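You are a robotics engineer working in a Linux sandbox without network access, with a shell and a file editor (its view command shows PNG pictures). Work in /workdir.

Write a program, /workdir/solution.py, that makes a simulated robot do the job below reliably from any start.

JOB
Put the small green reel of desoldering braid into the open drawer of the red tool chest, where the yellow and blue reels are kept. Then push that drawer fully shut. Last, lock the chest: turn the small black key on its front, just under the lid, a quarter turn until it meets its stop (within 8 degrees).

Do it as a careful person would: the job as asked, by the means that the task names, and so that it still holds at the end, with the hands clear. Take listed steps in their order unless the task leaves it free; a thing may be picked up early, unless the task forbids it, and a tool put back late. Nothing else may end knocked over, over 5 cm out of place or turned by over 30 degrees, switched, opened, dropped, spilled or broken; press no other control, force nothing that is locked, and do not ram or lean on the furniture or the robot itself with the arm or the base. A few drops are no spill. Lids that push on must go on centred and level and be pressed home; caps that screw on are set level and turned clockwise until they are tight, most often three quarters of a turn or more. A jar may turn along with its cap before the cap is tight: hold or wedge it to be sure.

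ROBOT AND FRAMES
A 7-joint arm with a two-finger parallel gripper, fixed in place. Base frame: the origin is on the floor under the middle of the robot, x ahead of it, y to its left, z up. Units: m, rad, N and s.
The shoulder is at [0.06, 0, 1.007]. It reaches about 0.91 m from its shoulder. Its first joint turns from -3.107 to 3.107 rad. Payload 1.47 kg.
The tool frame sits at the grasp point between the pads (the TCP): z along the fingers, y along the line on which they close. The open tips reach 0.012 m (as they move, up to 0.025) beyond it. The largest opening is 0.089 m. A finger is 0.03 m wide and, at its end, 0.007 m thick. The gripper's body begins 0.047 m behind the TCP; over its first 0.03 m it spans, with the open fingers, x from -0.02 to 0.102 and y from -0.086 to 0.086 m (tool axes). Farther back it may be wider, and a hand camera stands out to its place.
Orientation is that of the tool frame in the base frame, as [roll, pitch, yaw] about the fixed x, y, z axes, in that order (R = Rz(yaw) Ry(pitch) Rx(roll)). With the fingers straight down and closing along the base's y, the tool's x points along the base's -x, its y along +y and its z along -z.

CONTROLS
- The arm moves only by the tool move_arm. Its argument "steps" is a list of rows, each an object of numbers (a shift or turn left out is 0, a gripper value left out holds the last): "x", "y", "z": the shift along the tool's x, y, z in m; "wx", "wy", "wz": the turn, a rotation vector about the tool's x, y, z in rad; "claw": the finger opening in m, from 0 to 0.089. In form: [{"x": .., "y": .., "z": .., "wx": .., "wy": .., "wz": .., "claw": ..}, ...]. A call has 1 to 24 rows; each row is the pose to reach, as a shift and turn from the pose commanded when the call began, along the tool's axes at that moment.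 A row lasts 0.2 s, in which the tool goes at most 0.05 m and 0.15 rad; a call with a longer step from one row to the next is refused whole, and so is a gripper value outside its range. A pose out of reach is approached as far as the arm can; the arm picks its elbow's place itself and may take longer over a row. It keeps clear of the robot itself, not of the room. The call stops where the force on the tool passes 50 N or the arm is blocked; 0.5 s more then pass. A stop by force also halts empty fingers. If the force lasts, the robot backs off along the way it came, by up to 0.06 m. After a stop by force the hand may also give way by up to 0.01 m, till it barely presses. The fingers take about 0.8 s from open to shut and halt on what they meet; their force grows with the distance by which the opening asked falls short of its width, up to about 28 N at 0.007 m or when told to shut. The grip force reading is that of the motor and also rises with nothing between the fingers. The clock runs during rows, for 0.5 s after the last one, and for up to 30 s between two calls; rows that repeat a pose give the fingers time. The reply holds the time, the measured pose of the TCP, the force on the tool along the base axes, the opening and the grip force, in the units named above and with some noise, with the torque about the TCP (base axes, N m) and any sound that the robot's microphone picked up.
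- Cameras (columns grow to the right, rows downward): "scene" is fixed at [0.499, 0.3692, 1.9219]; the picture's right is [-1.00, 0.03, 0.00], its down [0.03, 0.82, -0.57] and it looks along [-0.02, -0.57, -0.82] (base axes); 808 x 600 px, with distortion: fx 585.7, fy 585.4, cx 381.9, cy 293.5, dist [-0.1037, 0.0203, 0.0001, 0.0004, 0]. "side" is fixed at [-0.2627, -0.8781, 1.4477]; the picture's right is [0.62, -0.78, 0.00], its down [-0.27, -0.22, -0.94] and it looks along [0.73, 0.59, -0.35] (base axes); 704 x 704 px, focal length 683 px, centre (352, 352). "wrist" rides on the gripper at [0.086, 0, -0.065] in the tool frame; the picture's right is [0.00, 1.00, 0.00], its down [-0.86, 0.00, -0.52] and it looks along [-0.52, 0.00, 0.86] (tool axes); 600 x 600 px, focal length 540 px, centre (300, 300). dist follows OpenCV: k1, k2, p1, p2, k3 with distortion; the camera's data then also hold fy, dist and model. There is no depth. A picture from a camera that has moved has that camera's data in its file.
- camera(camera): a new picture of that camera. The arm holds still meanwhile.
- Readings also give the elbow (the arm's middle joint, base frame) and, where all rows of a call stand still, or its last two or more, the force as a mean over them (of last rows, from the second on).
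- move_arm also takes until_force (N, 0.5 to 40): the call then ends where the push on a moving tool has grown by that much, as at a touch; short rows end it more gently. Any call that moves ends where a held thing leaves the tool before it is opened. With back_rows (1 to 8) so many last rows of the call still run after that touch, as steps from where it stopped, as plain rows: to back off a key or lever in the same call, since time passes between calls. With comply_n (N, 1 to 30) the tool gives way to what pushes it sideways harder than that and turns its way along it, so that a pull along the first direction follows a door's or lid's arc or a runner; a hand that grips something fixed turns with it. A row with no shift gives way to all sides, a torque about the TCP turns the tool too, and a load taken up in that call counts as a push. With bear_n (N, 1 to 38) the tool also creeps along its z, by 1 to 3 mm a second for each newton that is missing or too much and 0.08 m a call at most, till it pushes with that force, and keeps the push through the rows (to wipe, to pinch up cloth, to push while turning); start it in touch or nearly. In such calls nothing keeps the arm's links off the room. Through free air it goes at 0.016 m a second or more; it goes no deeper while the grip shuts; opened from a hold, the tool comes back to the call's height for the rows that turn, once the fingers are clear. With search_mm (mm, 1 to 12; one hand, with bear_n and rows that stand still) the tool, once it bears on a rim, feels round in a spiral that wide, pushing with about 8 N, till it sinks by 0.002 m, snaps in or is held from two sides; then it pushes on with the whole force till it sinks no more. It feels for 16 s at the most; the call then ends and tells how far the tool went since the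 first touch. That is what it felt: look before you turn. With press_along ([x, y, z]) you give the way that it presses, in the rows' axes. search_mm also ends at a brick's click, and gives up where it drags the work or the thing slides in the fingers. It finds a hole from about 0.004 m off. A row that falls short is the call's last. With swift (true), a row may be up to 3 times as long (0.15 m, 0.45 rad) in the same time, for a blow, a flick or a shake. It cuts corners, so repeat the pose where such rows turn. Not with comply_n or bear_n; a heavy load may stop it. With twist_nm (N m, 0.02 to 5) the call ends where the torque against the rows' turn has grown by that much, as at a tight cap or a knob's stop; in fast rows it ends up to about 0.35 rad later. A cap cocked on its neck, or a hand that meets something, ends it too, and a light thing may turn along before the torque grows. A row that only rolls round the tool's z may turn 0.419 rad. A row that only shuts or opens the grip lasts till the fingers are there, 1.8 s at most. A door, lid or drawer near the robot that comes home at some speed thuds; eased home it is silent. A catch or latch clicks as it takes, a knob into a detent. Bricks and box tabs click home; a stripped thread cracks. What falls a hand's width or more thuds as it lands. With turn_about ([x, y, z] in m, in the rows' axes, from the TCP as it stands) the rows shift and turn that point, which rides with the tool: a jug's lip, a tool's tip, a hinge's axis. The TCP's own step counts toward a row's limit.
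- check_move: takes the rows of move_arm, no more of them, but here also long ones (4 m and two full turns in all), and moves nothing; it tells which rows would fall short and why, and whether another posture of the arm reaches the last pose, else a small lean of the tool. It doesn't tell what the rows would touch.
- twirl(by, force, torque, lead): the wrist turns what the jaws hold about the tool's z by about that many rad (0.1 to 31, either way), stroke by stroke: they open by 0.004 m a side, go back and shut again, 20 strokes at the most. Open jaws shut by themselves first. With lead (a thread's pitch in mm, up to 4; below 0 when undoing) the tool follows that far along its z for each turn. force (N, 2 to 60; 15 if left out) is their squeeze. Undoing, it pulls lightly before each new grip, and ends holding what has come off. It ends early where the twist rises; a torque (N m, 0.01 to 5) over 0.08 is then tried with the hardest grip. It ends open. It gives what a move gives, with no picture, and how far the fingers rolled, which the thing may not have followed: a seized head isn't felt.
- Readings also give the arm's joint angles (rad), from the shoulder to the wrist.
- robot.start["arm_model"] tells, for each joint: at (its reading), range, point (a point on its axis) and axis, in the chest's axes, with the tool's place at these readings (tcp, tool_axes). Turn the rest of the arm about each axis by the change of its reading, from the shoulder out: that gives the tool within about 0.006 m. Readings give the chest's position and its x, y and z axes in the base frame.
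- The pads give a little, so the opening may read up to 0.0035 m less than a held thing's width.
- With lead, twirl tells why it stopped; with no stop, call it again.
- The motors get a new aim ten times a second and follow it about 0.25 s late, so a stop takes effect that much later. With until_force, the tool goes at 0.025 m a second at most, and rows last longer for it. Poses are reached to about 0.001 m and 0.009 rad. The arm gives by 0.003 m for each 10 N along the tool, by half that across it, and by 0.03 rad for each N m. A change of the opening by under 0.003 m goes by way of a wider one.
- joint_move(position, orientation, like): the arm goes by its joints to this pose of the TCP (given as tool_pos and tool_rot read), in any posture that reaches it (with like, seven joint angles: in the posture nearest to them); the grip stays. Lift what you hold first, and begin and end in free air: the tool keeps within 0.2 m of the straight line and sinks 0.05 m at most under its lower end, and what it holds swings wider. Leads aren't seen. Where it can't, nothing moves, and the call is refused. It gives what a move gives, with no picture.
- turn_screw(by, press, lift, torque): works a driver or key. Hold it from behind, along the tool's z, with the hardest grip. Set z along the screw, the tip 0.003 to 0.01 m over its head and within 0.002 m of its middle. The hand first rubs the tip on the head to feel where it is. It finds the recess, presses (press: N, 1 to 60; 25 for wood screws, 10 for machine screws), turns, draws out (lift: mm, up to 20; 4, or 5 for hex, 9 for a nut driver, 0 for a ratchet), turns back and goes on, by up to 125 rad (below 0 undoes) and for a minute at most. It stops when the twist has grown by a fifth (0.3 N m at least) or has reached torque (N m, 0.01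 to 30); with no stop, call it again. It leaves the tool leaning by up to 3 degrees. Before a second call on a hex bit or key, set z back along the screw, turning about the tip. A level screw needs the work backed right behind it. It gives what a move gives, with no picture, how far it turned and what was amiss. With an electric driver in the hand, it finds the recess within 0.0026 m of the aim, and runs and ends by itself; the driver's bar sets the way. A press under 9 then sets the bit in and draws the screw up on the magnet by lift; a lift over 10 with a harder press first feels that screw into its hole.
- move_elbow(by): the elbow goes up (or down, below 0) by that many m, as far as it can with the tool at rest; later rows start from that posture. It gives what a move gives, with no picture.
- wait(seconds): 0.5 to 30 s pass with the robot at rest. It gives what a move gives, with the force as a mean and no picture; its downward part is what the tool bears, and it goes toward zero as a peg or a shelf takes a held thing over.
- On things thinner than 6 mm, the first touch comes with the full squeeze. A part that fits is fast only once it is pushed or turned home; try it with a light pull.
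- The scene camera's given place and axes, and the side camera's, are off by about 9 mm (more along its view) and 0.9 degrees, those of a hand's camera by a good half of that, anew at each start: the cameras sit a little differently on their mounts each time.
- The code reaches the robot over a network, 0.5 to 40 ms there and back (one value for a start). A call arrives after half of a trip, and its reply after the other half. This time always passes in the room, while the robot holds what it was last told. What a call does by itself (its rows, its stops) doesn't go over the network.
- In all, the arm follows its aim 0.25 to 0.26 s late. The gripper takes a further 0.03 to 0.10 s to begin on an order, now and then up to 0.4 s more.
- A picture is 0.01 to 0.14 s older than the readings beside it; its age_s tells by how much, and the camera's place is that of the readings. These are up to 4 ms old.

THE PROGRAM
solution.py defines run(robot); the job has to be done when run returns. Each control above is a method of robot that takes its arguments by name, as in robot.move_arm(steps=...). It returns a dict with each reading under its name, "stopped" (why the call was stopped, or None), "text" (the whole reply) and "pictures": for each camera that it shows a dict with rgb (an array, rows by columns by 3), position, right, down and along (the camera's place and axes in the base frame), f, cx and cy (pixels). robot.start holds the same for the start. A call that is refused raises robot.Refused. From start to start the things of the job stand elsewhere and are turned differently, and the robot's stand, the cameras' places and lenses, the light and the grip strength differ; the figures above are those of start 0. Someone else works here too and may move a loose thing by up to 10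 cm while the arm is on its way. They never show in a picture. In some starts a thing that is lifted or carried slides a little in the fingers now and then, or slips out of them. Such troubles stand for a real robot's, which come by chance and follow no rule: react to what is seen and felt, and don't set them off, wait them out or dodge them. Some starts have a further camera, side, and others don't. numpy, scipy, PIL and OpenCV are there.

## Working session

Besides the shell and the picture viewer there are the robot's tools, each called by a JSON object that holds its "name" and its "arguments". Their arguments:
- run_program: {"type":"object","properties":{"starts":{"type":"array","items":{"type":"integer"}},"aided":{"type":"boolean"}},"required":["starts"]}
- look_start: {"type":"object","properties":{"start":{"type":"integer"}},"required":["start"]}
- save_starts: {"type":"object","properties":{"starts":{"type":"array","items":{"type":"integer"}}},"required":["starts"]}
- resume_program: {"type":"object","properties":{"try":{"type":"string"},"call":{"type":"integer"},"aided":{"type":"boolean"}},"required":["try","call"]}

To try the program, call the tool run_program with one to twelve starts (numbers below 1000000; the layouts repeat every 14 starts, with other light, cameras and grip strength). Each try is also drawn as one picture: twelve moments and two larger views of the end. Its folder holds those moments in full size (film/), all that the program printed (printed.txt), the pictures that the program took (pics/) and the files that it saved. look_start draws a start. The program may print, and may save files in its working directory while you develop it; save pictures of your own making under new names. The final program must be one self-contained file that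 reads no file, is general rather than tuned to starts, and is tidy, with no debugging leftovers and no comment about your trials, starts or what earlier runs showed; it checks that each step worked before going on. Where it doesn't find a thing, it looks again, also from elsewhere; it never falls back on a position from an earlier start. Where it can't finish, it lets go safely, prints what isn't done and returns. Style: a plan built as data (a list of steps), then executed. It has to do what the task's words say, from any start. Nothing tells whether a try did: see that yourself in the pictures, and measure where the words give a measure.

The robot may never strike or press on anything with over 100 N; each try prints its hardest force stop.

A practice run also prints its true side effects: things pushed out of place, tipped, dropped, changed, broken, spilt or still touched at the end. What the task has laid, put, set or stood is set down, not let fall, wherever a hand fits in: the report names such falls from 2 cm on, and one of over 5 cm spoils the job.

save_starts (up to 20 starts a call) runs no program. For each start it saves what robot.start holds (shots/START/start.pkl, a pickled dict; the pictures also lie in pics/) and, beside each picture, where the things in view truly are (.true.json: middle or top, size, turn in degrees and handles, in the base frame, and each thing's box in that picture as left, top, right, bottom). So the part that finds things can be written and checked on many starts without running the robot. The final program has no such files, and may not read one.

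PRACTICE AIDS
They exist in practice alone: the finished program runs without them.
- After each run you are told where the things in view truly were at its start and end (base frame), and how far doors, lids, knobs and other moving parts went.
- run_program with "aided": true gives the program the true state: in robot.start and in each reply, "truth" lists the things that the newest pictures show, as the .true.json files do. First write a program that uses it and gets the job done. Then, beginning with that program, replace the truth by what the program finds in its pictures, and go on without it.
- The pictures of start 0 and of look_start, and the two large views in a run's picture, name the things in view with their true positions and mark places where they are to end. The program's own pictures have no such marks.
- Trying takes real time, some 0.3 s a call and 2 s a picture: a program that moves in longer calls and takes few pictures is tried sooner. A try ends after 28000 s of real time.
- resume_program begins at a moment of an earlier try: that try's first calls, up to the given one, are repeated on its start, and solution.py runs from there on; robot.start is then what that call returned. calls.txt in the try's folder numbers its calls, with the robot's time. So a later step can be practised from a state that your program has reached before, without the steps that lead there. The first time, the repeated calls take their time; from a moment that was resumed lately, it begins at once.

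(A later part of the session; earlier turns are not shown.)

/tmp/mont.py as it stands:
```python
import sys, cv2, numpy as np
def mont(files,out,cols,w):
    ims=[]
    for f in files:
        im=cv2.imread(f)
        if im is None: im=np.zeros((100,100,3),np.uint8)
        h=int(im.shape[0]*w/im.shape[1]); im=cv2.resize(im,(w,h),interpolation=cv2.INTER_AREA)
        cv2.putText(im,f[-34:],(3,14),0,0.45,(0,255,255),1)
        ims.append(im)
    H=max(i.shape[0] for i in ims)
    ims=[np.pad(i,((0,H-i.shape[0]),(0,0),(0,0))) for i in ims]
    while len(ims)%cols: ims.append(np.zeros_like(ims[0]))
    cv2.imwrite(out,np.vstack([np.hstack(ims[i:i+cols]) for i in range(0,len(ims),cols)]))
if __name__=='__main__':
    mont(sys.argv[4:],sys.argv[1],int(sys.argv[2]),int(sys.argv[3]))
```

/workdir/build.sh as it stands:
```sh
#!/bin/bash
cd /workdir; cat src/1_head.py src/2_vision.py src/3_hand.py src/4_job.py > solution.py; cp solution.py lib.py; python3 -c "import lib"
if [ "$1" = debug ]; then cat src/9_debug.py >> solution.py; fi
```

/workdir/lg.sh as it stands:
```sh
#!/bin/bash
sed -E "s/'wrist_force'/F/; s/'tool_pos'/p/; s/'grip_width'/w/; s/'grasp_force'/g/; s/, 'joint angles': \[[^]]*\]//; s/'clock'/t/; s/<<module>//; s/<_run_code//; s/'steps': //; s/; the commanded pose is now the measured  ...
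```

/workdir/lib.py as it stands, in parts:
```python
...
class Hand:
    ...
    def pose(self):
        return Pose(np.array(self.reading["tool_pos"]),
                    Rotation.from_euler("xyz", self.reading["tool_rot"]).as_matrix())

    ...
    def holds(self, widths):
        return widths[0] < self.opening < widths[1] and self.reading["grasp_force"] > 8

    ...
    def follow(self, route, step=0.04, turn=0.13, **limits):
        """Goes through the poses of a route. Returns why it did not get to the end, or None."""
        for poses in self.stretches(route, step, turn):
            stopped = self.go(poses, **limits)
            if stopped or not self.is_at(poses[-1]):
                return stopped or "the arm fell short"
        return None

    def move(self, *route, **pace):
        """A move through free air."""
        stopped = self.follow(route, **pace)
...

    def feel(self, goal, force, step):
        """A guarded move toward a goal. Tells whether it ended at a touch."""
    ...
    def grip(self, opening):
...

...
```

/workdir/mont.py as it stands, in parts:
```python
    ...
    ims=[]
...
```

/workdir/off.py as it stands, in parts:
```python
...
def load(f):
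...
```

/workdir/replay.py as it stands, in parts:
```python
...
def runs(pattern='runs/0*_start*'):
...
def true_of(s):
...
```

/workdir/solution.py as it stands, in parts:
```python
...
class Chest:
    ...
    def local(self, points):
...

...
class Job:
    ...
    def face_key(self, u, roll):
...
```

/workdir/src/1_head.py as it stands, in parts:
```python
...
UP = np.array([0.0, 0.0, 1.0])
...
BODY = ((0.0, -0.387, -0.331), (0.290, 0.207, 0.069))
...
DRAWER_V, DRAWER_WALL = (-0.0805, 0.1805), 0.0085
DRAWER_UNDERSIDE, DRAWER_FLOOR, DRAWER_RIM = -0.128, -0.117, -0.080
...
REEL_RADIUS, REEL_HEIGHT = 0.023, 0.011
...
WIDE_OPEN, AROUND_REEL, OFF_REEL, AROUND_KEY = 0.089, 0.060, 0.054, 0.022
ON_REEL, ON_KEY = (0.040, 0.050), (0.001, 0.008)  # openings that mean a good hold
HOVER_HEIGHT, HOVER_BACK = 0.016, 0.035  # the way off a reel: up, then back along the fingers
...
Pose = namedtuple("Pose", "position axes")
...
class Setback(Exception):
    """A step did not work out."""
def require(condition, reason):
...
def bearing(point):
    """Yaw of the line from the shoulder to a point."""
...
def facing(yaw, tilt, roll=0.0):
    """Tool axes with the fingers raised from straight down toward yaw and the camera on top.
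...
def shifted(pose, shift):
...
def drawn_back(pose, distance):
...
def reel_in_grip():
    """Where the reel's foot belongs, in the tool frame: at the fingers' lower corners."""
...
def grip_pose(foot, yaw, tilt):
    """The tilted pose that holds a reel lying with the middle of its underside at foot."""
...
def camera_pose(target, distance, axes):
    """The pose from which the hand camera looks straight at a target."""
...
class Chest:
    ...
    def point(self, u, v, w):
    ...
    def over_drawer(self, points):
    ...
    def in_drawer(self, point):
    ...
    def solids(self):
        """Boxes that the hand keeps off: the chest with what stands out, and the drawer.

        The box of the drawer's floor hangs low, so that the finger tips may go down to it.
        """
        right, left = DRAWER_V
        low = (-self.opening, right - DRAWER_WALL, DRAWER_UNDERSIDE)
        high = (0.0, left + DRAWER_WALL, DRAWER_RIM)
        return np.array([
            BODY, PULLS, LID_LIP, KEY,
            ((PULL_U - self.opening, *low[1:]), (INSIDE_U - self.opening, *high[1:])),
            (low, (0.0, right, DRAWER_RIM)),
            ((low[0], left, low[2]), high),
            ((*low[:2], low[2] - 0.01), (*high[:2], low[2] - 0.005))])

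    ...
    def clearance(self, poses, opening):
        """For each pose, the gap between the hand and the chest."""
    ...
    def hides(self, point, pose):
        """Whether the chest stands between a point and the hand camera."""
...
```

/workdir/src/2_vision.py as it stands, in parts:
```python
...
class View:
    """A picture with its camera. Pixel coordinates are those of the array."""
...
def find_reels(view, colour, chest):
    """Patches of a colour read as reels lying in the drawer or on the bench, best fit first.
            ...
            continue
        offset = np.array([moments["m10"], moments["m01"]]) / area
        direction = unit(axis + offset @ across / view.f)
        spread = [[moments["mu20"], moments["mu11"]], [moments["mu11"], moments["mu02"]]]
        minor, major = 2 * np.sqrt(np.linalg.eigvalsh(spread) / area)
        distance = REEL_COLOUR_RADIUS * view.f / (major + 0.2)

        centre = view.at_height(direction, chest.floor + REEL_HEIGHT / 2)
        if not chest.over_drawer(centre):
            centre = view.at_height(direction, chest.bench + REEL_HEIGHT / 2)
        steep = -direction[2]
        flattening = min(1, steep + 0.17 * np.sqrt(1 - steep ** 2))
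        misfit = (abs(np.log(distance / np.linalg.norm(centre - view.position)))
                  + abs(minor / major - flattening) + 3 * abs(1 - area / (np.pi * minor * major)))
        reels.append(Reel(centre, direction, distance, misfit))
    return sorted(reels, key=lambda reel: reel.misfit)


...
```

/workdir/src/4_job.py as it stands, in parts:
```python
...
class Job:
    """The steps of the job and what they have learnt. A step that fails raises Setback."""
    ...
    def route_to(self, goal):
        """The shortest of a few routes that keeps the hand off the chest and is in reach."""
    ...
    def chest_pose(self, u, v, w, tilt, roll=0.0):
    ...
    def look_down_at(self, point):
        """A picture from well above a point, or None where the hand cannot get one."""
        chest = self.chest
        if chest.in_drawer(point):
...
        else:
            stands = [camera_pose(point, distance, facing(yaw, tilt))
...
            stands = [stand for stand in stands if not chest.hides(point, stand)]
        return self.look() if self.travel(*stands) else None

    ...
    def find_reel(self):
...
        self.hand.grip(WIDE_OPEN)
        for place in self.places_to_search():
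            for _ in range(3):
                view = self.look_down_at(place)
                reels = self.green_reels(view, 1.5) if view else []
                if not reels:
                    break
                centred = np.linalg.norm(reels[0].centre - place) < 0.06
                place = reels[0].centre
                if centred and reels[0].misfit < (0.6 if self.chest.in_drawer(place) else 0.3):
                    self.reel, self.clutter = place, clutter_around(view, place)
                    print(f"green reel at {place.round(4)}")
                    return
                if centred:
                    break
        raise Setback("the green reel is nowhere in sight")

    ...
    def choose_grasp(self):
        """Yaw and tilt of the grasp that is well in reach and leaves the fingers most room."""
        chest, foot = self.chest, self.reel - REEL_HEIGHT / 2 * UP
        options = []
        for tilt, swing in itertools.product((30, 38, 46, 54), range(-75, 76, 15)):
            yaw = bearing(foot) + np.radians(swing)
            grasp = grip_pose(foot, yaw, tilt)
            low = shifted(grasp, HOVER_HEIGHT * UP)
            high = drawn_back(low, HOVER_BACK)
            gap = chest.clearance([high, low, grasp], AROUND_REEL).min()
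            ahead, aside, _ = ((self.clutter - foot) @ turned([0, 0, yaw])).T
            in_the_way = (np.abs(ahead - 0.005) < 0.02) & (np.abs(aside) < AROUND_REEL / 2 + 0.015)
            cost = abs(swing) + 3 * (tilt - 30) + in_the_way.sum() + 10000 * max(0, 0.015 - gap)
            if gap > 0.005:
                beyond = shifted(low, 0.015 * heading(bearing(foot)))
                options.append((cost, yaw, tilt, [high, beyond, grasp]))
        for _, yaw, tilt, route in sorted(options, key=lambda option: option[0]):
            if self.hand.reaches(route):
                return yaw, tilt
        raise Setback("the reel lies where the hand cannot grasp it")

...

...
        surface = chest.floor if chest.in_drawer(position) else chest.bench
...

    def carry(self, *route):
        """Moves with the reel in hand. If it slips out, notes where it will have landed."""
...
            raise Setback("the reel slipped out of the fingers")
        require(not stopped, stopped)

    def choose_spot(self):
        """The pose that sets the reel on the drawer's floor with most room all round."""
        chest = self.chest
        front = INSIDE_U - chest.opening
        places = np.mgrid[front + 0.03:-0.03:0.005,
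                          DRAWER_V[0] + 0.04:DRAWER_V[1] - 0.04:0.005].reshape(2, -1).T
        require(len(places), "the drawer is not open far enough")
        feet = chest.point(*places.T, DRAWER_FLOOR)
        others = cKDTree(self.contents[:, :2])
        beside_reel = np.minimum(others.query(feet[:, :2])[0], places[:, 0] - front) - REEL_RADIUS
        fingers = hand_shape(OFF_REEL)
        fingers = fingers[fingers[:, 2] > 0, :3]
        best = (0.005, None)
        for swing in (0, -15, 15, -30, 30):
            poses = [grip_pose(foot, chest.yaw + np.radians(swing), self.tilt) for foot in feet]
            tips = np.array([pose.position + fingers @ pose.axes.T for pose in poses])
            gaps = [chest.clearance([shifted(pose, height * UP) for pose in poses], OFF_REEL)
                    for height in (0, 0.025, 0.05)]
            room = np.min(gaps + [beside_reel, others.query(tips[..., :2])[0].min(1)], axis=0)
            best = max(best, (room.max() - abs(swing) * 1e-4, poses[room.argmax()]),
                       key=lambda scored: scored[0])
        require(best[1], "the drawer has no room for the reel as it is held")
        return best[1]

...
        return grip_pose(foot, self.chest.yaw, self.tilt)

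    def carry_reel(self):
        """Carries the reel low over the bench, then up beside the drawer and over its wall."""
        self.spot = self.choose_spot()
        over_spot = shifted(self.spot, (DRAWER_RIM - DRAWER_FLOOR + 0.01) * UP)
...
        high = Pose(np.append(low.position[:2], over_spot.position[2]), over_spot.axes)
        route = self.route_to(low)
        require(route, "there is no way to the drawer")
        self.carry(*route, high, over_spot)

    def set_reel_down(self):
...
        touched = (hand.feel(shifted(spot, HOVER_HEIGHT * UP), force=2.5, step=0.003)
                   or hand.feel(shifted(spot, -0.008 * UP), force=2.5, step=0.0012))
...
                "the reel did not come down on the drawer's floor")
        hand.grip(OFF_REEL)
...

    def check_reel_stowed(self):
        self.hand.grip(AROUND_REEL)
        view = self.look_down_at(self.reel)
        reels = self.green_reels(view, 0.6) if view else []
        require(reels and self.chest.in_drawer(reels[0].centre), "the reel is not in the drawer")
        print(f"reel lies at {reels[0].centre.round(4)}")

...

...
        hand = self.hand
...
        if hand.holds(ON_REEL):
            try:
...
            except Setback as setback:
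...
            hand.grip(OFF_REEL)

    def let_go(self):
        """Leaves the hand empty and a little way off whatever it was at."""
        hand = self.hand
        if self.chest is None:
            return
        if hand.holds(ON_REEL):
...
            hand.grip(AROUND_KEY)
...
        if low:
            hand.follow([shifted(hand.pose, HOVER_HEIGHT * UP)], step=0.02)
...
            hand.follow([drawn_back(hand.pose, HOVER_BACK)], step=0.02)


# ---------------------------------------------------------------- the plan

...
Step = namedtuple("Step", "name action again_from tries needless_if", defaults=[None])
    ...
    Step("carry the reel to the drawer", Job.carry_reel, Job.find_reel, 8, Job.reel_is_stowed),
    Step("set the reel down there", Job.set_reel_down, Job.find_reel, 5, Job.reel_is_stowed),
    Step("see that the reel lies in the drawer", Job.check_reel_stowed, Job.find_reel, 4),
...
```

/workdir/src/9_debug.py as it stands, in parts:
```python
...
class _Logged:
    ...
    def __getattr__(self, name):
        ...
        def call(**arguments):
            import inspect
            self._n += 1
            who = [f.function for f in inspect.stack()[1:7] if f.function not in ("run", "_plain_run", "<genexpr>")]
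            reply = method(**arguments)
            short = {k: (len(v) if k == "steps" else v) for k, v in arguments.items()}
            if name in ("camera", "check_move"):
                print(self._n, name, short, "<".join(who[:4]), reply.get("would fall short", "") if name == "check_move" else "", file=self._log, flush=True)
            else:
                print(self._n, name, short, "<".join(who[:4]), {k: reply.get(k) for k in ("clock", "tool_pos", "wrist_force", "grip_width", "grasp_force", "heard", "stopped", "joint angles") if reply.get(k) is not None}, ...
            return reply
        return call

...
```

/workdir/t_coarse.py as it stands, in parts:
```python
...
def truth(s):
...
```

```bash
cd /workdir && python3 - <<'EOF'
def sub(path, old, new):
    s=open(path).read(); assert s.count(old)==1,(path,old,s.count(old)); open(path,'w').write(s.replace(old,new))
j='src/4_job.py'
s=open(j).read()
a=s.index("    def rest_reel"); b=s.index("# ---------------------------------------------------------------- the plan")
s=s[:a]+'''    def lay_reel_aside(self):
        """Lowers a reel that is still held, onto the bench beside the drawer if there is a way."""
        hand = self.hand
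        hand.follow(self.route_to(self.beside_drawer()) or [])
        self.reel = self.under_hand()
        if hand.holds(ON_REEL):
            try:
                hand.feel(shifted(hand.pose, -0.35 * UP), force=2.5, step=0.002)
            except Setback as setback:
                print(f"lay the reel aside: {setback}")
            hand.grip(OFF_REEL)

    def let_go(self):
        """Leaves the hand empty and a little way off whatever it was at."""
        hand = self.hand
        if self.chest is None:
            return
        if hand.holds(ON_REEL):
            self.lay_reel_aside()
        elif hand.holds(ON_KEY):
            hand.grip(AROUND_KEY)
        low = hand.pose.position[2] < self.under_hand()[2] + 0.03
        if low:
            hand.follow([shifted(hand.pose, HOVER_HEIGHT * UP)], step=0.02)
        if low or self.chest.clearance([hand.pose], hand.opening)[0] < 0.005:
            hand.follow([drawn_back(hand.pose, HOVER_BACK)], step=0.02)


'''+s[b:]
a=s.index("    def carry(self"); b=s.index("    def choose_spot")
s=s[:a]+'''    def under_hand(self):
        """Where a reel would lie that came straight down from the fingers."""
        chest, (position, axes) = self.chest, self.hand.pose
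        surface = chest.floor if chest.in_drawer(position) else chest.bench
        return np.append((position + axes @ reel_in_grip())[:2], surface + REEL_HEIGHT / 2)

    def carry(self, *route):
        """Moves with the reel in hand. If it slips out, notes where it will have landed."""
        stopped = self.hand.follow(route)
        if not self.hand.holds(ON_REEL):
            self.reel = self.under_hand()
            raise Setback("the reel slipped out of the fingers")
        require(not stopped, stopped)

'''+s[b:]
a=s.index("    def beside_drawer"); b=s.index("    def check_reel_stowed")
s=s[:a]+'''    def beside_drawer(self):
        """The pose that holds the reel just over the bench, to the right of the open drawer."""
        foot = self.chest.point(-0.14, DRAWER_V[0] - 0.125, BODY[0][2] + 0.04)
        return grip_pose(foot, self.chest.yaw, self.tilt)

    def carry_reel(self):
        """Carries the reel low over the bench, then up beside the drawer and over its wall."""
        self.spot = self.choose_spot()
        over_spot = shifted(self.spot, (DRAWER_RIM - DRAWER_FLOOR + 0.01) * UP)
        low = self.beside_drawer()
        high = Pose(np.append(low.position[:2], over_spot.position[2]), over_spot.axes)
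        route = self.route_to(low)
        require(route, "there is no way to the drawer")
        self.carry(*route, high, over_spot)

    def set_reel_down(self):
        hand, spot = self.hand, self.spot
        self.reel = self.under_hand()
        touched = (hand.feel(shifted(spot, HOVER_HEIGHT * UP), force=2.5, step=0.003)
                   or hand.feel(shifted(spot, -0.008 * UP), force=2.5, step=0.0012))
        require(hand.holds(ON_REEL), "the reel slipped out of the fingers")
        require(touched and hand.pose.position[2] < spot.position[2] + HOVER_HEIGHT,
                "the reel did not come down on the drawer's floor")
        hand.grip(OFF_REEL)
        hand.move(shifted(spot, 0.05 * UP), step=0.02)

'''+s[b:]
open(j,'w').write(s)
sub(j,'''            stands = [self.chest_pose(-0.13, 0.02, 0.06, 35), self.chest_pose(-0.15, 0.02, 0.06, 50)]
''','''            stands = [self.chest_pose(-0.14, 0.02, 0.06, tilt) for tilt in (38, 50)]
''')
sub(j,'''            stands = [camera_pose(point, distance, facing(yaw, tilt))
                      for yaw in (bearing(point), chest.yaw)
                      for distance, tilt in ((0.3, 30), (0.3, 45), (0.3, 60), (0.3, 80), (0.22, 80))]
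''','''            stands = [camera_pose(point, distance, facing(yaw, tilt))
                      for distance in (0.3, 0.22) for yaw in (bearing(point), chest.yaw)
                      for tilt in (30, 45, 60, 80)]
''')
sub(j,'"""Looks at one place after another, and follows any green patch until it is in full view."""','"""Looks at one place after another, following any green patch until it is in full view."""')
sub(j,'Step("set the reel down in the drawer"','Step("set the reel down there"')
EOF
./build.sh debug; cat > t_cover.py <<'EOF'
from replay import *
tc,_=truth(0)
class H:
    def reaches(self,r): return True
j=Job.__new__(Job); j.hand=H(); j.chest=tc; j.clutter=np.zeros((0,3))
print('grasp tilt (X none) / v: first tilt with a clear view')
for u in (-.024,-.035,-.05,-.07,-.09,-.12,-.16,-.22):
    row=[]
    for v in np.arange(0.2,-0.55,-0.05):
        j.reel=p=tc.point(u,v,BODY[0][2]+.0055)
        try: y,t=j.choose_grasp(); g=str(t)
        except Setback: g=' X'
        st=[t for d in (.3,.22) for yaw in (bearing(p),tc.yaw) for t in (30,45,60,80) if not tc.hides(p,camera_pose(p,d,facing(yaw,t))) and tc.clearance([camera_pose(p,d,facing(yaw,t))],WIDE_OPEN)[0]>.004]
        row.append(g+'/'+(str(st[0]) if st else ' X'))
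    print('%.3f'%u,' '.join(row))
EOF
python3 t_cover.py
```

```text
grasp tilt (X none) / v: first tilt with a clear view
-0.024  X/80  X/80  X/80  X/80  X/80  X/80  X/80  X/80  X/80  X/45  X/60  X/60 54/45 30/45 30/30
-0.035 54/80  X/80  X/80  X/80  X/80  X/80  X/80  X/60  X/80  X/45  X/45  X/45 54/45 30/45 30/30
-0.050 54/80  X/80  X/80  X/80  X/80  X/80  X/80 54/60 54/60 54/45 54/45 54/30 46/30 30/30 30/30
-0.070 54/80  X/80  X/80  X/80  X/80  X/80 54/80 46/60 46/30 46/30 46/30 46/30 30/30 30/30 30/30
-0.090 54/60  X/60  X/60  X/60  X/60  X/60 54/60 38/60 38/30 30/30 30/30 30/30 30/30 30/30 30/30
-0.120 54/60  X/60  X/60  X/60  X/60  X/60 54/60 30/45 30/45 30/30 30/30 30/30 30/30 30/30 30/30
-0.160 54/45 54/45 54/45 54/45 54/45 54/45 54/45 30/45 30/30 30/30 30/30 30/30 30/30 30/30 30/30
-0.220 30/30 30/30 30/30 30/30 30/30 30/30 30/30 30/30 30/30 30/30 30/30 30/30 30/30 30/30 30/30
```

```bash
cd /workdir && python3 - <<'EOF'
def sub(path, old, new):
    s=open(path).read(); assert s.count(old)==1,(path,old,s.count(old)); open(path,'w').write(s.replace(old,new))
h='src/1_head.py'
sub(h,'''        """Boxes that the hand keeps off: the chest with what stands out, and the drawer.

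        The box of the drawer's floor hangs low, so that the finger tips may go down to it.
        """
''','''        """Boxes that the hand keeps off: the chest, and the drawer's walls and underside."""
''')
sub(h,"((*low[:2], low[2] - 0.01), (*high[:2], low[2] - 0.005))])","(low, (*high[:2], DRAWER_UNDERSIDE))])")
sub('src/4_job.py',"(30, 38, 46, 54)","(30, 38, 46, 54, 60)")
EOF
./build.sh debug; python3 t_cover.py; python3 t6.py | tail -4
```

```text
grasp tilt (X none) / v: first tilt with a clear view
-0.024 60/80  X/80  X/80  X/80  X/80  X/80  X/80  X/80  X/80  X/45  X/60  X/60 54/45 30/45 30/30
-0.035 60/80  X/80  X/80  X/80  X/80  X/80  X/80  X/60  X/80  X/45  X/45 60/45 54/45 30/45 30/30
-0.050 54/80 60/80 54/80 54/80 60/80 54/80 54/80 54/60 54/60 54/45 54/45 54/30 46/30 30/30 30/30
-0.070 60/80 60/80 60/80 60/80 60/80 60/80 60/80 46/60 46/30 46/30 46/30 46/30 30/30 30/30 30/30
-0.090 60/60 60/60 60/60 60/60 60/60 60/60 60/60 38/60 38/30 30/30 30/30 30/30 30/30 30/30 30/30
-0.120 60/60 60/60 60/60 60/60 60/60 60/60 60/60 30/45 30/45 30/30 30/30 30/30 30/30 30/30 30/30
-0.160 54/45 54/45 54/45 54/45 54/45 54/45 54/45 30/45 30/30 30/30 30/30 30/30 30/30 30/30 30/30
-0.220 30/30 30/30 30/30 30/30 30/30 30/30 30/30 30/30 30/30 30/30 30/30 30/30 30/30 30/30 30/30
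30 [-0.086 -0.025 -0.117] [-0.259 -0.966  0.   ] [0.01]
38 [-0.09  -0.016 -0.117] [ 0. -1.  0.] [0.009]
46 [-0.078 -0.015 -0.117] [ 0. -1.  0.] [0.007]
54 the drawer has no room for the reel as it is held
```

```bash
cd /workdir && cat > src/9_force.py <<'EOF'


_n = Counter()
def _once(key):
    _n[key] += 1
    return _n[key] == 1

_fit = fit_chest
def fit_chest(views):
    chest = _fit(views)
    print("fit", len(views), chest and (chest.origin.round(3), np.degrees(chest.yaw).round(1)))
    return None if _once("fit") else chest

_choose = Job.choose_grasp
def _c(self):
    yaw, tilt = _choose(self)
    if _once("grasp"):
        yaw, tilt = bearing(self.reel), 60
    print("grasp", round(np.degrees(yaw - self.chest.yaw)), tilt)
    return yaw, tilt
Job.choose_grasp = _c

_aside = Job.lay_reel_aside
def _a(self):
    if _once("aside"):
        goal = grip_pose(self.chest.point(-0.10, -0.04, BODY[0][2] + 0.02), self.chest.yaw, self.tilt)
        keep = self.beside_drawer
        self.hand.follow(self.route_to(keep()))
        self.beside_drawer = lambda: goal
        _aside(self)
        del self.beside_drawer
    else:
        _aside(self)
Job.lay_reel_aside = _a

_roll = Job.key_roll
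def _r(self):
    if _once("key"):
        self.hand.follow([self.face_key(self.chest.local(self.hand.pose.position)[0], 50)], turn=0.06)
        raise Setback("forced")
    return _roll(self)
Job.key_roll = _r
EOF
./build.sh debug; cat src/9_force.py >> solution.py
```

```text
(no output)
```

{"name": "run_program", "arguments": {"starts": [6,13], "aided": false}}

```text
start 6: the program ran to its end; ended at 140 s after 153 calls; force stops 0; side effects: none; picture: runs/009_start6/film.png
truly, at the start (base frame, m): desoldering braid middle [0.034, -0.728, 0.905], turned 125.0 degrees; inside of the tool chest braid drawer top [0.494, -0.497, 1.114], turned -135.0 degrees; tool chest braid drawer middle [0.473, -0.477, 1.122], slid to 0.15 (shut 0.0, open 0.212); tool chest lock key middle [0.453, -0.527, 1.231], turned to 0.0 degrees (shut 0.0, open 90.0); desoldering braid middle [0.461, -0.464, 1.119], turned -125.0 degrees; desoldering braid middle [0.516, -0.404, 1.119], turned -141.0 degrees
truly, at the end (base frame, m): desoldering braid middle [0.346, -0.508, 0.905], turned 177.0 degrees; inside of the tool chest braid drawer top [0.494, -0.497, 1.114], turned -135.0 degrees; tool chest braid drawer middle [0.473, -0.477, 1.122], slid to 0.15 (shut 0.0, open 0.212); tool chest lock key middle [0.453, -0.527, 1.231], turned to 0.0 degrees (shut 0.0, open 90.0); desoldering braid middle [0.461, -0.464, 1.119], turned -125.0 degrees; tool chest spools drawer middle [0.478, -0.68, 0.941], slid to 0.0 (shut 0.0, open 0.212); tool chest boards drawer middle [0.478, -0.68, 1.006], slid to 0.0 (shut 0.0, open 0.212); flux pen middle [0.469, -0.286, 0.908], turned -55.0 degrees; brass standoff middle [0.559, -0.361, 0.913], turned -135.0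 degrees; tool chest drivers drawer middle [0.478, -0.68, 1.067], slid to 0.0 (shut 0.0, open 0.212); desoldering braid middle [0.53, -0.529, 1.119], turned -129.0 degrees; desoldering braid middle [0.516, -0.404, 1.119], turned -141.0 degrees; precision screwdriver middle [0.499, -0.704, 1.065], turned -136.0 degrees; desoldering braid middle [0.589, -0.47, 1.119], turned -136.0 degrees; precision screwdriver middle [0.368, -0.826, 1.065], turned -134.0 degrees; tool chest stubs drawer middle [0.381, -0.782, 1.122], slid to 0.0 (shut 0.0, open 0.212)
truly, parts that move: tool chest braid drawer slides from 0 (shut) to 212 (open) mm: 150 at the start, 150 to 150 on the way, 150 at the end; tool chest lock key turns from 0 (shut) to 90 (open) degrees: 0 at the start, 0 to 0 on the way, 0 at the end; tool chest lid turns from 0 (shut) to 95 (open) degrees: -0 at the start, -0 to -0 on the way, -0 at the end; tool chest tweezers drawer slides from 0 (shut) to 212 (open) mm: 0 at the start, 0 to 0 on the way, 0 at the end; tool chest drivers drawer slides from 0 (shut) to 212 (open) mm: 0 at the start, 0 to 0 on the way, 0 at the end; tool chest flux drawer slides from 0 (shut) to 212 (open) mm: 0 at the start, 0 to 0 on the way, 0 at the end; tool chest stubs drawer slides from 0 (shut) to 212 (open) mm: 0 at the start, 0 to 0 on the way, 0 at the end; tool chest boards drawer slides from 0 (shut) to 212 (open) mm: 0 at the start, 0 to 0 on the way, 0 at the end
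fit 1 (array([ 0.494, -0.568,  1.231]), np.float64(-46.5))
find the tool chest: no red chest in sight
fit 5 (array([ 0.476, -0.543,  1.231]), np.float64(-45.0))
lock at [ 0.4651 -0.54    1.2309], chest turned -45.0 degrees, drawer open 0.1502 m
green reel at [ 0.0348 -0.7294  0.9054]
grasp -47 60
carry the reel to the drawer: the drawer has no room for the reel as it is held
green reel at [ 0.3454 -0.5066  0.9054]
grasp -16 60
pick up the reel: the arm fell short
green reel at [ 0.3452 -0.5066  0.9054]
grasp -16 60
pick up the reel: the reel has gone from under the hand
green reel at [ 0.3451 -0.5069  0.9054]
grasp -16 60
pick up the reel: the reel has gone from under the hand
green reel at [ 0.3454 -0.5065  0.9054]
grasp -16 60
pick up the reel: the reel has gone from under the hand
green reel at [ 0.3451 -0.5067  0.9054]
grasp -16 60
pick up the reel: the reel has gone from under the hand
green reel at [ 0.3449 -0.5066  0.9054]
grasp -16 60
pick up the reel: the reel has gone from under the hand
green reel at [ 0.3452 -0.5066  0.9054]
grasp -16 60
pick up the reel: the reel has gone from under the hand
green reel at [ 0.3451 -0.5067  0.9054]
grasp -16 60
pick up the reel: the reel has gone from under the hand
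green reel at [ 0.3451 -0.5066  0.9054]
grasp -16 60
pick up the reel: the reel has gone from under the hand
green reel at [ 0.3452 -0.5063  0.9054]
grasp -16 60
pick up the reel: the reel has gone from under the hand
Not done: pick up the reel; carry the reel to the drawer; set the reel down there; see that the reel lies in the drawer; push the drawer shut; take hold of the key; turn the key to its stop; let go of the key; stand clear

start 13: the program ran to its end; ended at 148 s after 159 calls; force stops 0; side effects: none; picture: runs/009_start13/film.png
truly, at the start (base frame, m): desoldering braid middle [0.563, -0.527, 0.905], turned -145.0 degrees; inside of the tool chest braid drawer top [0.651, 0.047, 1.114], turned -90.0 degrees; tool chest braid drawer middle [0.622, 0.047, 1.122], slid to 0.15 (shut 0.0, open 0.212); tool chest lock key middle [0.643, -0.003, 1.231], turned to 0.0 degrees (shut 0.0, open 90.0); desoldering braid middle [0.604, 0.047, 1.119], turned -80.0 degrees; desoldering braid middle [0.601, 0.129, 1.119], turned -96.0 degrees; desoldering braid middle [0.699, 0.05, 1.119], turned -84.0 degrees
truly, at the end (base frame, m): desoldering braid middle [0.561, -0.042, 0.905], turned -98.0 degrees; inside of the tool chest braid drawer top [0.651, 0.047, 1.114], turned -90.0 degrees; tool chest braid drawer middle [0.622, 0.047, 1.122], slid to 0.15 (shut 0.0, open 0.212); tool chest lock key middle [0.643, -0.003, 1.231], turned to 0.0 degrees (shut 0.0, open 90.0); desoldering braid middle [0.604, 0.047, 1.119], turned -80.0 degrees; tool chest spools drawer middle [0.768, -0.093, 0.941], slid to 0.0 (shut 0.0, open 0.212); flux pen middle [0.484, 0.179, 0.908], turned -10.0 degrees; tool chest boards drawer middle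 [0.769, -0.093, 1.006], slid to 0.0 (shut 0.0, open 0.212); brass standoff middle [0.6, 0.19, 0.913], turned -90.0 degrees; desoldering braid middle [0.699, 0.05, 1.119], turned -84.0 degrees; desoldering braid middle [0.601, 0.129, 1.119], turned -96.0 degrees; tool chest drivers drawer middle [0.769, -0.093, 1.067], slid to 0.0 (shut 0.0, open 0.212); tweezers middle [0.75, 0.052, 1.168], turned -91.0 degrees; tool chest tweezers drawer middle [0.772, 0.047, 1.171], slid to 0.0 (shut 0.0, open 0.212); tool chest stubs drawer middle [0.772, -0.234, 1.122], slid to 0.0 (shut 0.0, open 0.212); tool chest flux drawer middle [0.772, -0.234, 1.171], slid to 0.0 (shut 0.0, open 0.212)
truly, parts that move: tool chest braid drawer slides from 0 (shut) to 212 (open) mm: 150 at the start, 150 to 150 on the way, 150 at the end; tool chest lock key turns from 0 (shut) to 90 (open) degrees: 0 at the start, 0 to 0 on the way, 0 at the end; tool chest lid turns from 0 (shut) to 95 (open) degrees: -0 at the start, -0 to -0 on the way, -0 at the end; tool chest tweezers drawer slides from 0 (shut) to 212 (open) mm: 0 at the start, 0 to 0 on the way, 0 at the end; tool chest drivers drawer slides from 0 (shut) to 212 (open) mm: 0 at the start, 0 to 0 on the way, 0 at the end; tool chest flux drawer slides from 0 (shut) to 212 (open) mm: 0 at the start, 0 to 0 on the way, 0 at the end; tool chest boards drawer slides from 0 (shut) to 212 (open) mm: 0 at the start, 0 to 0 on the way, 0 at the end; tool chest stubs drawer slides from 0 (shut) to 212 (open) mm: 0 at the start, 0 to 0 on the way, 0 at the end
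fit 1 (array([0.658, 0.01 , 1.231]), np.float64(0.8))
find the tool chest: no red chest in sight
fit 5 (array([ 0.66 , -0.002,  1.231]), np.float64(0.1))
lock at [ 0.6588 -0.0024  1.2315], chest turned 0.1 degrees, drawer open 0.1508 m
green reel at [ 0.5616 -0.5265  0.906 ]
grasp -46 60
carry the reel to the drawer: the drawer has no room for the reel as it is held
green reel at [ 0.5567 -0.0414  0.906 ]
grasp -5 60
pick up the reel: the reel has gone from under the hand
green reel at [ 0.5568 -0.0418  0.906 ]
grasp -5 60
pick up the reel: the reel has gone from under the hand
green reel at [ 0.5567 -0.0417  0.906 ]
grasp -5 60
pick up the reel: the reel has gone from under the hand
green reel at [ 0.5568 -0.0416  0.906 ]
grasp -5 60
pick up the reel: the reel has gone from under the hand
green reel at [ 0.5568 -0.0416  0.906 ]
grasp -5 60
pick up the reel: the reel has gone from under the hand
green reel at [ 0.5568 -0.0416  0.906 ]
grasp -5 60
pick up the reel: the reel has gone from under the hand
green reel at [ 0.5566 -0.0419  0.906 ]
grasp -5 60
pick up the reel: the reel has gone from under the hand
green reel at [ 0.5568 -0.0415  0.906 ]
grasp -5 60
pick up the reel: the reel has gone from under the hand
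green reel at [ 0.5569 -0.0416  0.906 ]
grasp -5 60
pick up the reel: the reel has gone from under the hand
green reel at [ 0.5567 -0.0415  0.906 ]
grasp -5 60
pick up the reel: the reel has gone from under the hand
Not done: pick up the reel; carry the reel to the drawer; set the reel down there; see that the reel lies in the drawer; push the drawer shut; take hold of the key; turn the key to its stop; let go of the key; stand clear
```

```bash
cd /workdir && ./lg.sh runs/009_start6/log.txt | grep -v check_move | sed -n '28,48p' | cut -c1-200; python3 - <<'EOF'
from replay import *
fs=[]
for d,s,P in runs('runs/009*'):
    k=[f for w,f in P if 'sight_reel' in w or 'look_down' in w]; fs+=k[1:7]
    tc,_=true_of(s)
    for f in k[1:7]:
        v=View(load(f)); print(s,f[-13:],[(round(r.misfit,2),round(r.distance,3),round(float(np.linalg.norm(r.centre-v.position)),3)) for r in find_reels(v,'green',tc)])
os.system('python3 mont.py v/a.png 6 266 '+' '.join(fs))
EOF
```

```text
36 camera {'camera': 'wrist'} picture<look<sight_reel_again<pick_reel 
37 move_arm {22, 'until_force': 2.5} go<feel<pick_reel {t: 47.7, p: [0.0349, -0.7183, 0.9236], F: [0.7, -0.1, 0.3], w: 0.06, g: 0.0, 'stopped': "row 19: the force on the tool changed by as much as was
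38 move_arm {3} go<follow<move<pick_reel {t: 48.8, p: [0.0347, -0.7182, 0.9245], F: [0.2, -0.4, -0.4], w: 0.06, g: 0.1}
39 move_arm {1} grip<pick_reel {t: 50.4, p: [0.0349, -0.7185, 0.9249], F: [0.4, 0.2, -0.7], w: 0.0444, g: 24.1}
40 move_arm {4} go<follow<carry<pick_reel {t: 51.8, p: [0.0363, -0.6879, 0.9578], F: [-0.1, -0.1, 0.0], w: 0.0444, g: 24.1}
42 move_arm {9} go<follow<_a<let_go {t: 54.5, p: [0.2135, -0.5788, 0.9657], F: [-0.8, 0.3, -0.5], w: 0.0435, g: 21.6}
44 move_arm {7} go<follow<lay_reel_aside<_a {t: 57.0, p: [0.3597, -0.49, 0.9451], F: [-0.2, -0.5, 0.0], w: 0.0, g: 18.2, 'stopped': 'row 7: the held thing left the tool'}
45 move_arm {1} grip<find_reel {t: 58.6, p: [0.3597, -0.49, 0.9451], F: [0.2, 0.3, -0.5], w: 0.0885, g: 0.0}
47 move_arm {9} go<follow<move<travel {t: 61.0, p: [0.2988, -0.3869, 1.0611], F: [-0.5, -0.1, -0.2], w: 0.0885, g: 0.0}
48 camera {'camera': 'wrist'} picture<look<look_down_at<find_reel 
50 move_arm {1} grip<pick_reel {t: 62.2, p: [0.2988, -0.387, 1.0611], F: [-0.6, 0.0, 0.6], w: 0.0598, g: 0.1}
52 move_arm {7} go<follow<move<travel {t: 64.4, p: [0.3235, -0.4731, 0.9579], F: [0.0, -0.1, -0.6], w: 0.0598, g: 0.1}
53 camera {'camera': 'wrist'} picture<look<sight_reel_again<pick_reel 
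54 move_arm {5} go<follow<move<pick_reel {t: 65.2, p: [0.3234, -0.4731, 0.9579], F: [0.0, 0.1, -0.1], w: 0.0598, g: 0.0}
55 move_arm {1} grip<find_reel {t: 66.3, p: [0.3234, -0.4731, 0.9579], F: [-0.9, 0.7, -0.3], w: 0.0886, g: 0.0}
57 move_arm {7} go<follow<move<travel {t: 68.3, p: [0.281, -0.3931, 1.0608], F: [1.2, -0.3, 0.0], w: 0.0886, g: 0.0}
58 camera {'camera': 'wrist'} picture<look<look_down_at<find_reel 
60 move_arm {1} grip<pick_reel {t: 69.5, p: [0.281, -0.3931, 1.0608], F: [-0.4, -0.2, -0.1], w: 0.0601, g: 0.2}
62 move_arm {7} go<follow<move<travel {t: 71.6, p: [0.3258, -0.471, 0.9597], F: [0.9, 0.3, 0.3], w: 0.0601, g: 0.2}
63 camera {'camera': 'wrist'} picture<look<sight_reel_again<pick_reel 
64 move_arm {5} go<follow<move<pick_reel {t: 73.2, p: [0.3416, -0.4988, 0.9402], F: [-0.9, -0.2, 0.1], w: 0.0601, g: 0.0}
13 041_wrist.png [(np.float64(0.02), np.float64(0.17), 0.17)]
13 043_wrist.png [(np.float64(0.02), np.float64(0.144), 0.145)]
13 063_wrist.png [(np.float64(0.02), np.float64(0.3), 0.3)]
13 068_wrist.png [(np.float64(0.03), np.float64(0.169), 0.17)]
13 070_wrist.png [(np.float64(0.73), np.float64(0.145), 0.071)]
13 075_wrist.png [(np.float64(0.02), np.float64(0.298), 0.298)]
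6 039_wrist.png [(np.float64(0.02), np.float64(0.166), 0.166)]
6 042_wrist.png [(np.float64(0.02), np.float64(0.143), 0.144)]
6 057_wrist.png [(np.float64(0.02), np.float64(0.296), 0.297)]
6 062_wrist.png [(np.float64(0.01), np.float64(0.167), 0.167)]
6 068_wrist.png [(np.float64(0.02), np.float64(0.295), 0.297)]
6 074_wrist.png [(np.float64(0.01), np.float64(0.169), 0.169)]
```

View /workdir/v/a.png

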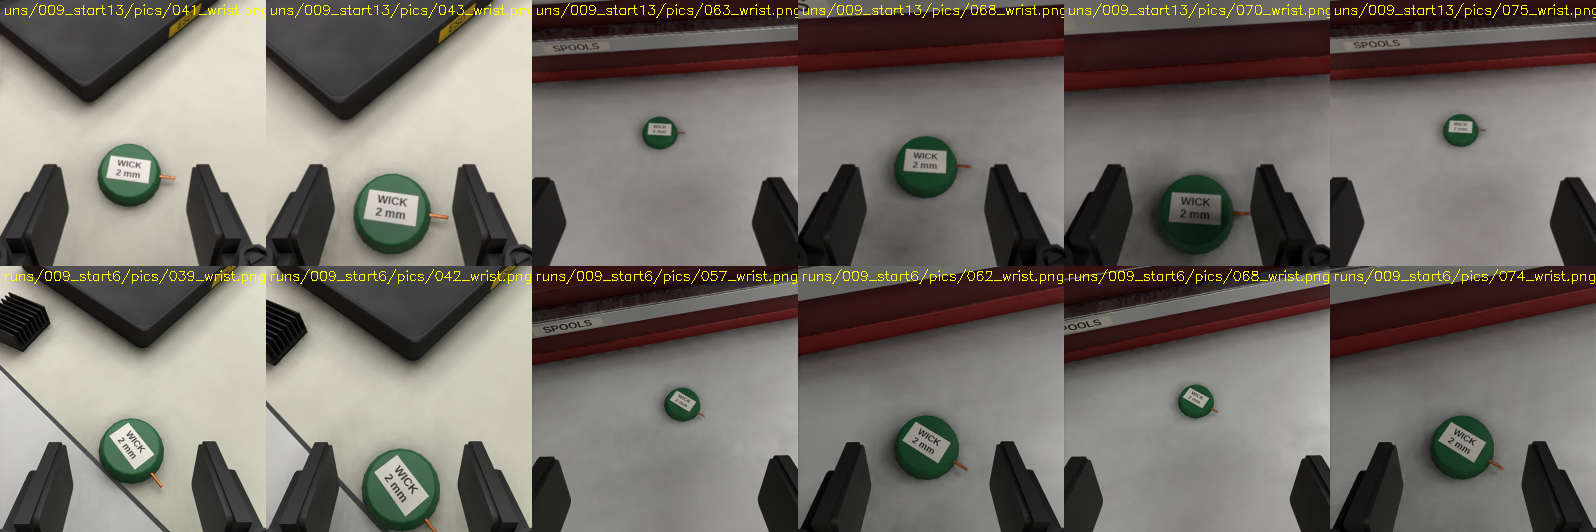

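```bash
cd /workdir && python3 - <<'EOF'
def sub(path, old, new):
    s=open(path).read(); assert s.count(old)==1,(path,old,s.count(old)); open(path,'w').write(s.replace(old,new))
sub('src/2_vision.py',"        if not chest.over_drawer(centre):\n","        if view.position[2] < centre[2] or not chest.over_drawer(centre):\n")
sub('src/9_debug.py','"heard", "stopped", "joint angles")','"heard", "stopped", "fell short", "joint angles")')
sub('src/9_debug.py','''            return reply
''','''            if name == "move_arm" and "short" in reply["text"]:
                print("   TEXT", reply["text"][reply["text"].find("short") - 60:][:300], file=self._log, flush=True)
            return reply
''')
EOF
sed -n '49,56p;62,66p' runs/009_start6/log.txt | cut -c1-330; python3 - <<'EOF'
import sys; sys.path.insert(0,'/workdir')
from replay import *
fs=[f for d,s,P in runs('runs/008*') for w,f in P if 'set_reel_down' in w]
os.system('python3 mont.py v/a.png 5 320 '+' '.join(fs))
EOF
grep -h "carry<carry_reel" runs/008*/log.txt | grep -o "'grip_width.*'grasp_force': [0-9.]*"
```

```text
49 check_move {'steps': 3} reaches<choose_grasp<_c<pick_reel 
50 move_arm {'steps': 1} grip<pick_reel<<module><_run_code {'clock': 62.2, 'tool_pos': [0.2988, -0.387, 1.0611], 'wrist_force': [-0.6, 0.0, 0.6], 'grip_width': 0.0598, 'grasp_force': 0.1, 'joint angles': [-0.991, -0.419, 0.094, 2.37, 2.663, -0.166, -2.58]}
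51 check_move {'steps': 2} reaches<route_to<travel<pick_reel 
52 move_arm {'steps': 7} go<follow<move<travel {'clock': 64.4, 'tool_pos': [0.3235, -0.4731, 0.9579], 'wrist_force': [0.0, -0.1, -0.6], 'grip_width': 0.0598, 'grasp_force': 0.1, 'joint angles': [-1.916, -0.012, 0.86, 2.253, 3.063, 0.148, -3.058]}
53 camera {'camera': 'wrist'} picture<look<sight_reel_again<pick_reel 
54 move_arm {'steps': 5} go<follow<move<pick_reel {'clock': 65.2, 'tool_pos': [0.3234, -0.4731, 0.9579], 'wrist_force': [0.0, 0.1, -0.1], 'grip_width': 0.0598, 'grasp_force': 0.0, 'joint angles': [-1.916, -0.012, 0.86, 2.253, 3.063, 0.148, -3.058]}
55 move_arm {'steps': 1} grip<find_reel<<module><_run_code {'clock': 66.3, 'tool_pos': [0.3234, -0.4731, 0.9579], 'wrist_force': [-0.9, 0.7, -0.3], 'grip_width': 0.0886, 'grasp_force': 0.0, 'joint angles': [-1.916, -0.012, 0.86, 2.253, 3.063, 0.148, -3.058]}
56 check_move {'steps': 2} reaches<route_to<travel<look_down_at 
62 move_arm {'steps': 7} go<follow<move<travel {'clock': 71.6, 'tool_pos': [0.3258, -0.471, 0.9597], 'wrist_force': [0.9, 0.3, 0.3], 'grip_width': 0.0601, 'grasp_force': 0.2, 'joint angles': [-2.473, -0.119, 1.44, 2.265, 2.929, 0.162, -2.817]}
63 camera {'camera': 'wrist'} picture<look<sight_reel_again<pick_reel 
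64 move_arm {'steps': 5} go<follow<move<pick_reel {'clock': 73.2, 'tool_pos': [0.3416, -0.4988, 0.9402], 'wrist_force': [-0.9, -0.2, 0.1], 'grip_width': 0.0601, 'grasp_force': 0.0, 'joint angles': [-3.051, -0.255, 2.019, 2.187, 2.789, 0.225, -2.578]}
65 camera {'camera': 'wrist'} picture<look<sight_reel_again<pick_reel 
66 move_arm {'steps': 1} grip<find_reel<<module><_run_code {'clock': 74.4, 'tool_pos': [0.3416, -0.4988, 0.9403], 'wrist_force': [-0.2, 0.2, -0.4], 'grip_width': 0.0888, 'grasp_force': 0.0, 'joint angles': [-3.051, -0.255, 2.019, 2.187, 2.789, 0.225, -2.578]}
'grip_width': 0.0437, 'grasp_force': 22.6
'grip_width': 0.044, 'grasp_force': 21.7
'grip_width': 0.0, 'grasp_force': 19.5
'grip_width': 0.0434, 'grasp_force': 23.3
'grip_width': 0.0442, 'grasp_force': 23.7
'grip_width': 0.0443, 'grasp_force': 26.3
'grip_width': 0.0426, 'grasp_force': 25.0
'grip_width': 0.0442, 'grasp_force': 27.2
'grip_width': 0.0442, 'grasp_force': 27.8
'grip_width': 0.0444, 'grasp_force': 22.8
'grip_width': 0.045, 'grasp_force': 27.8
'grip_width': 0.044, 'grasp_force': 27.7
```

View /workdir/v/a.png

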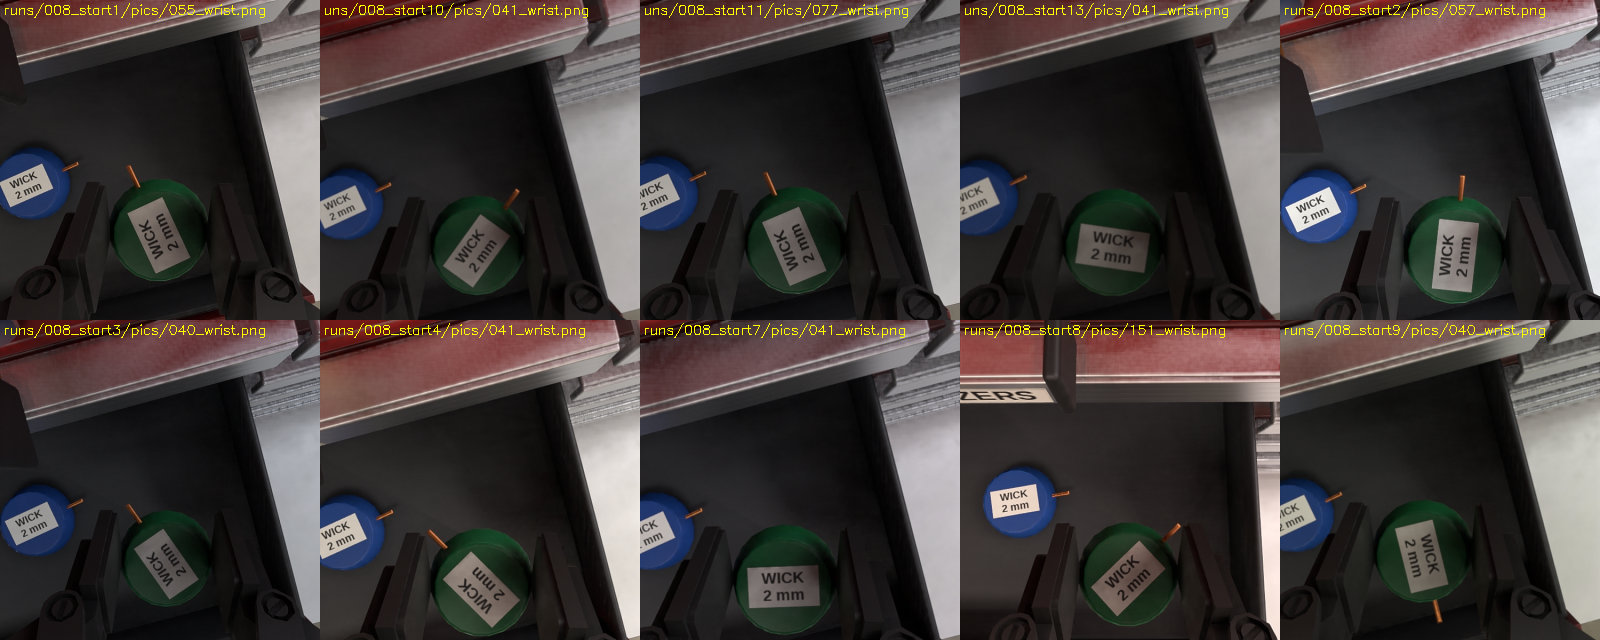

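```bash
cd /workdir && ./build.sh debug; cat src/9_force.py >> solution.py; python3 -c "
import pickle;d=pickle.load(open('shots/0/start.pkl','rb'));m=d['arm_model']
print([ (j['range']) for j in (m['joints'] if 'joints' in m else m)])"; grep -n "move_arm" runs/009_start6/log.txt | sed -n '22,32p' | sed -E "s/.*(go<[a-z_<]*|grip<[a-z_]*).*'tool_pos': (\[[^]]*\]).*'joint angles'/\1 \2/"
```

```text
grip<find_reel [0.3597, -0.49, 0.9451]: [-0.496, 0.105, -0.529, 2.227, 2.321, 0.319, -2.426]}
go<follow<move<travel [0.2988, -0.3869, 1.0611]: [-0.991, -0.421, 0.094, 2.37, 2.663, -0.166, -2.58]}
grip<pick_reel [0.2988, -0.387, 1.0611]: [-0.991, -0.419, 0.094, 2.37, 2.663, -0.166, -2.58]}
go<follow<move<travel [0.3235, -0.4731, 0.9579]: [-1.916, -0.012, 0.86, 2.253, 3.063, 0.148, -3.058]}
go<follow<move<pick_reel [0.3234, -0.4731, 0.9579]: [-1.916, -0.012, 0.86, 2.253, 3.063, 0.148, -3.058]}
grip<find_reel [0.3234, -0.4731, 0.9579]: [-1.916, -0.012, 0.86, 2.253, 3.063, 0.148, -3.058]}
go<follow<move<travel [0.281, -0.3931, 1.0608]: [-1.028, -0.464, 0.195, 2.498, 2.082, -0.145, -1.909]}
grip<pick_reel [0.281, -0.3931, 1.0608]: [-1.03, -0.464, 0.197, 2.498, 2.084, -0.145, -1.909]}
go<follow<move<travel [0.3258, -0.471, 0.9597]: [-2.473, -0.119, 1.44, 2.265, 2.929, 0.162, -2.817]}
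go<follow<move<pick_reel [0.3416, -0.4988, 0.9402]: [-3.051, -0.255, 2.019, 2.187, 2.789, 0.225, -2.578]}
grip<find_reel [0.3416, -0.4988, 0.9403]: [-3.051, -0.255, 2.019, 2.187, 2.789, 0.225, -2.578]}Traceback (most recent call last):
  File "<string>", line 3, in <module>
    print([ (j['range']) for j in (m['joints'] if 'joints' in m else m)])
             ~^^^^^^^^^
TypeError: string indices must be integers, not 'str'
```

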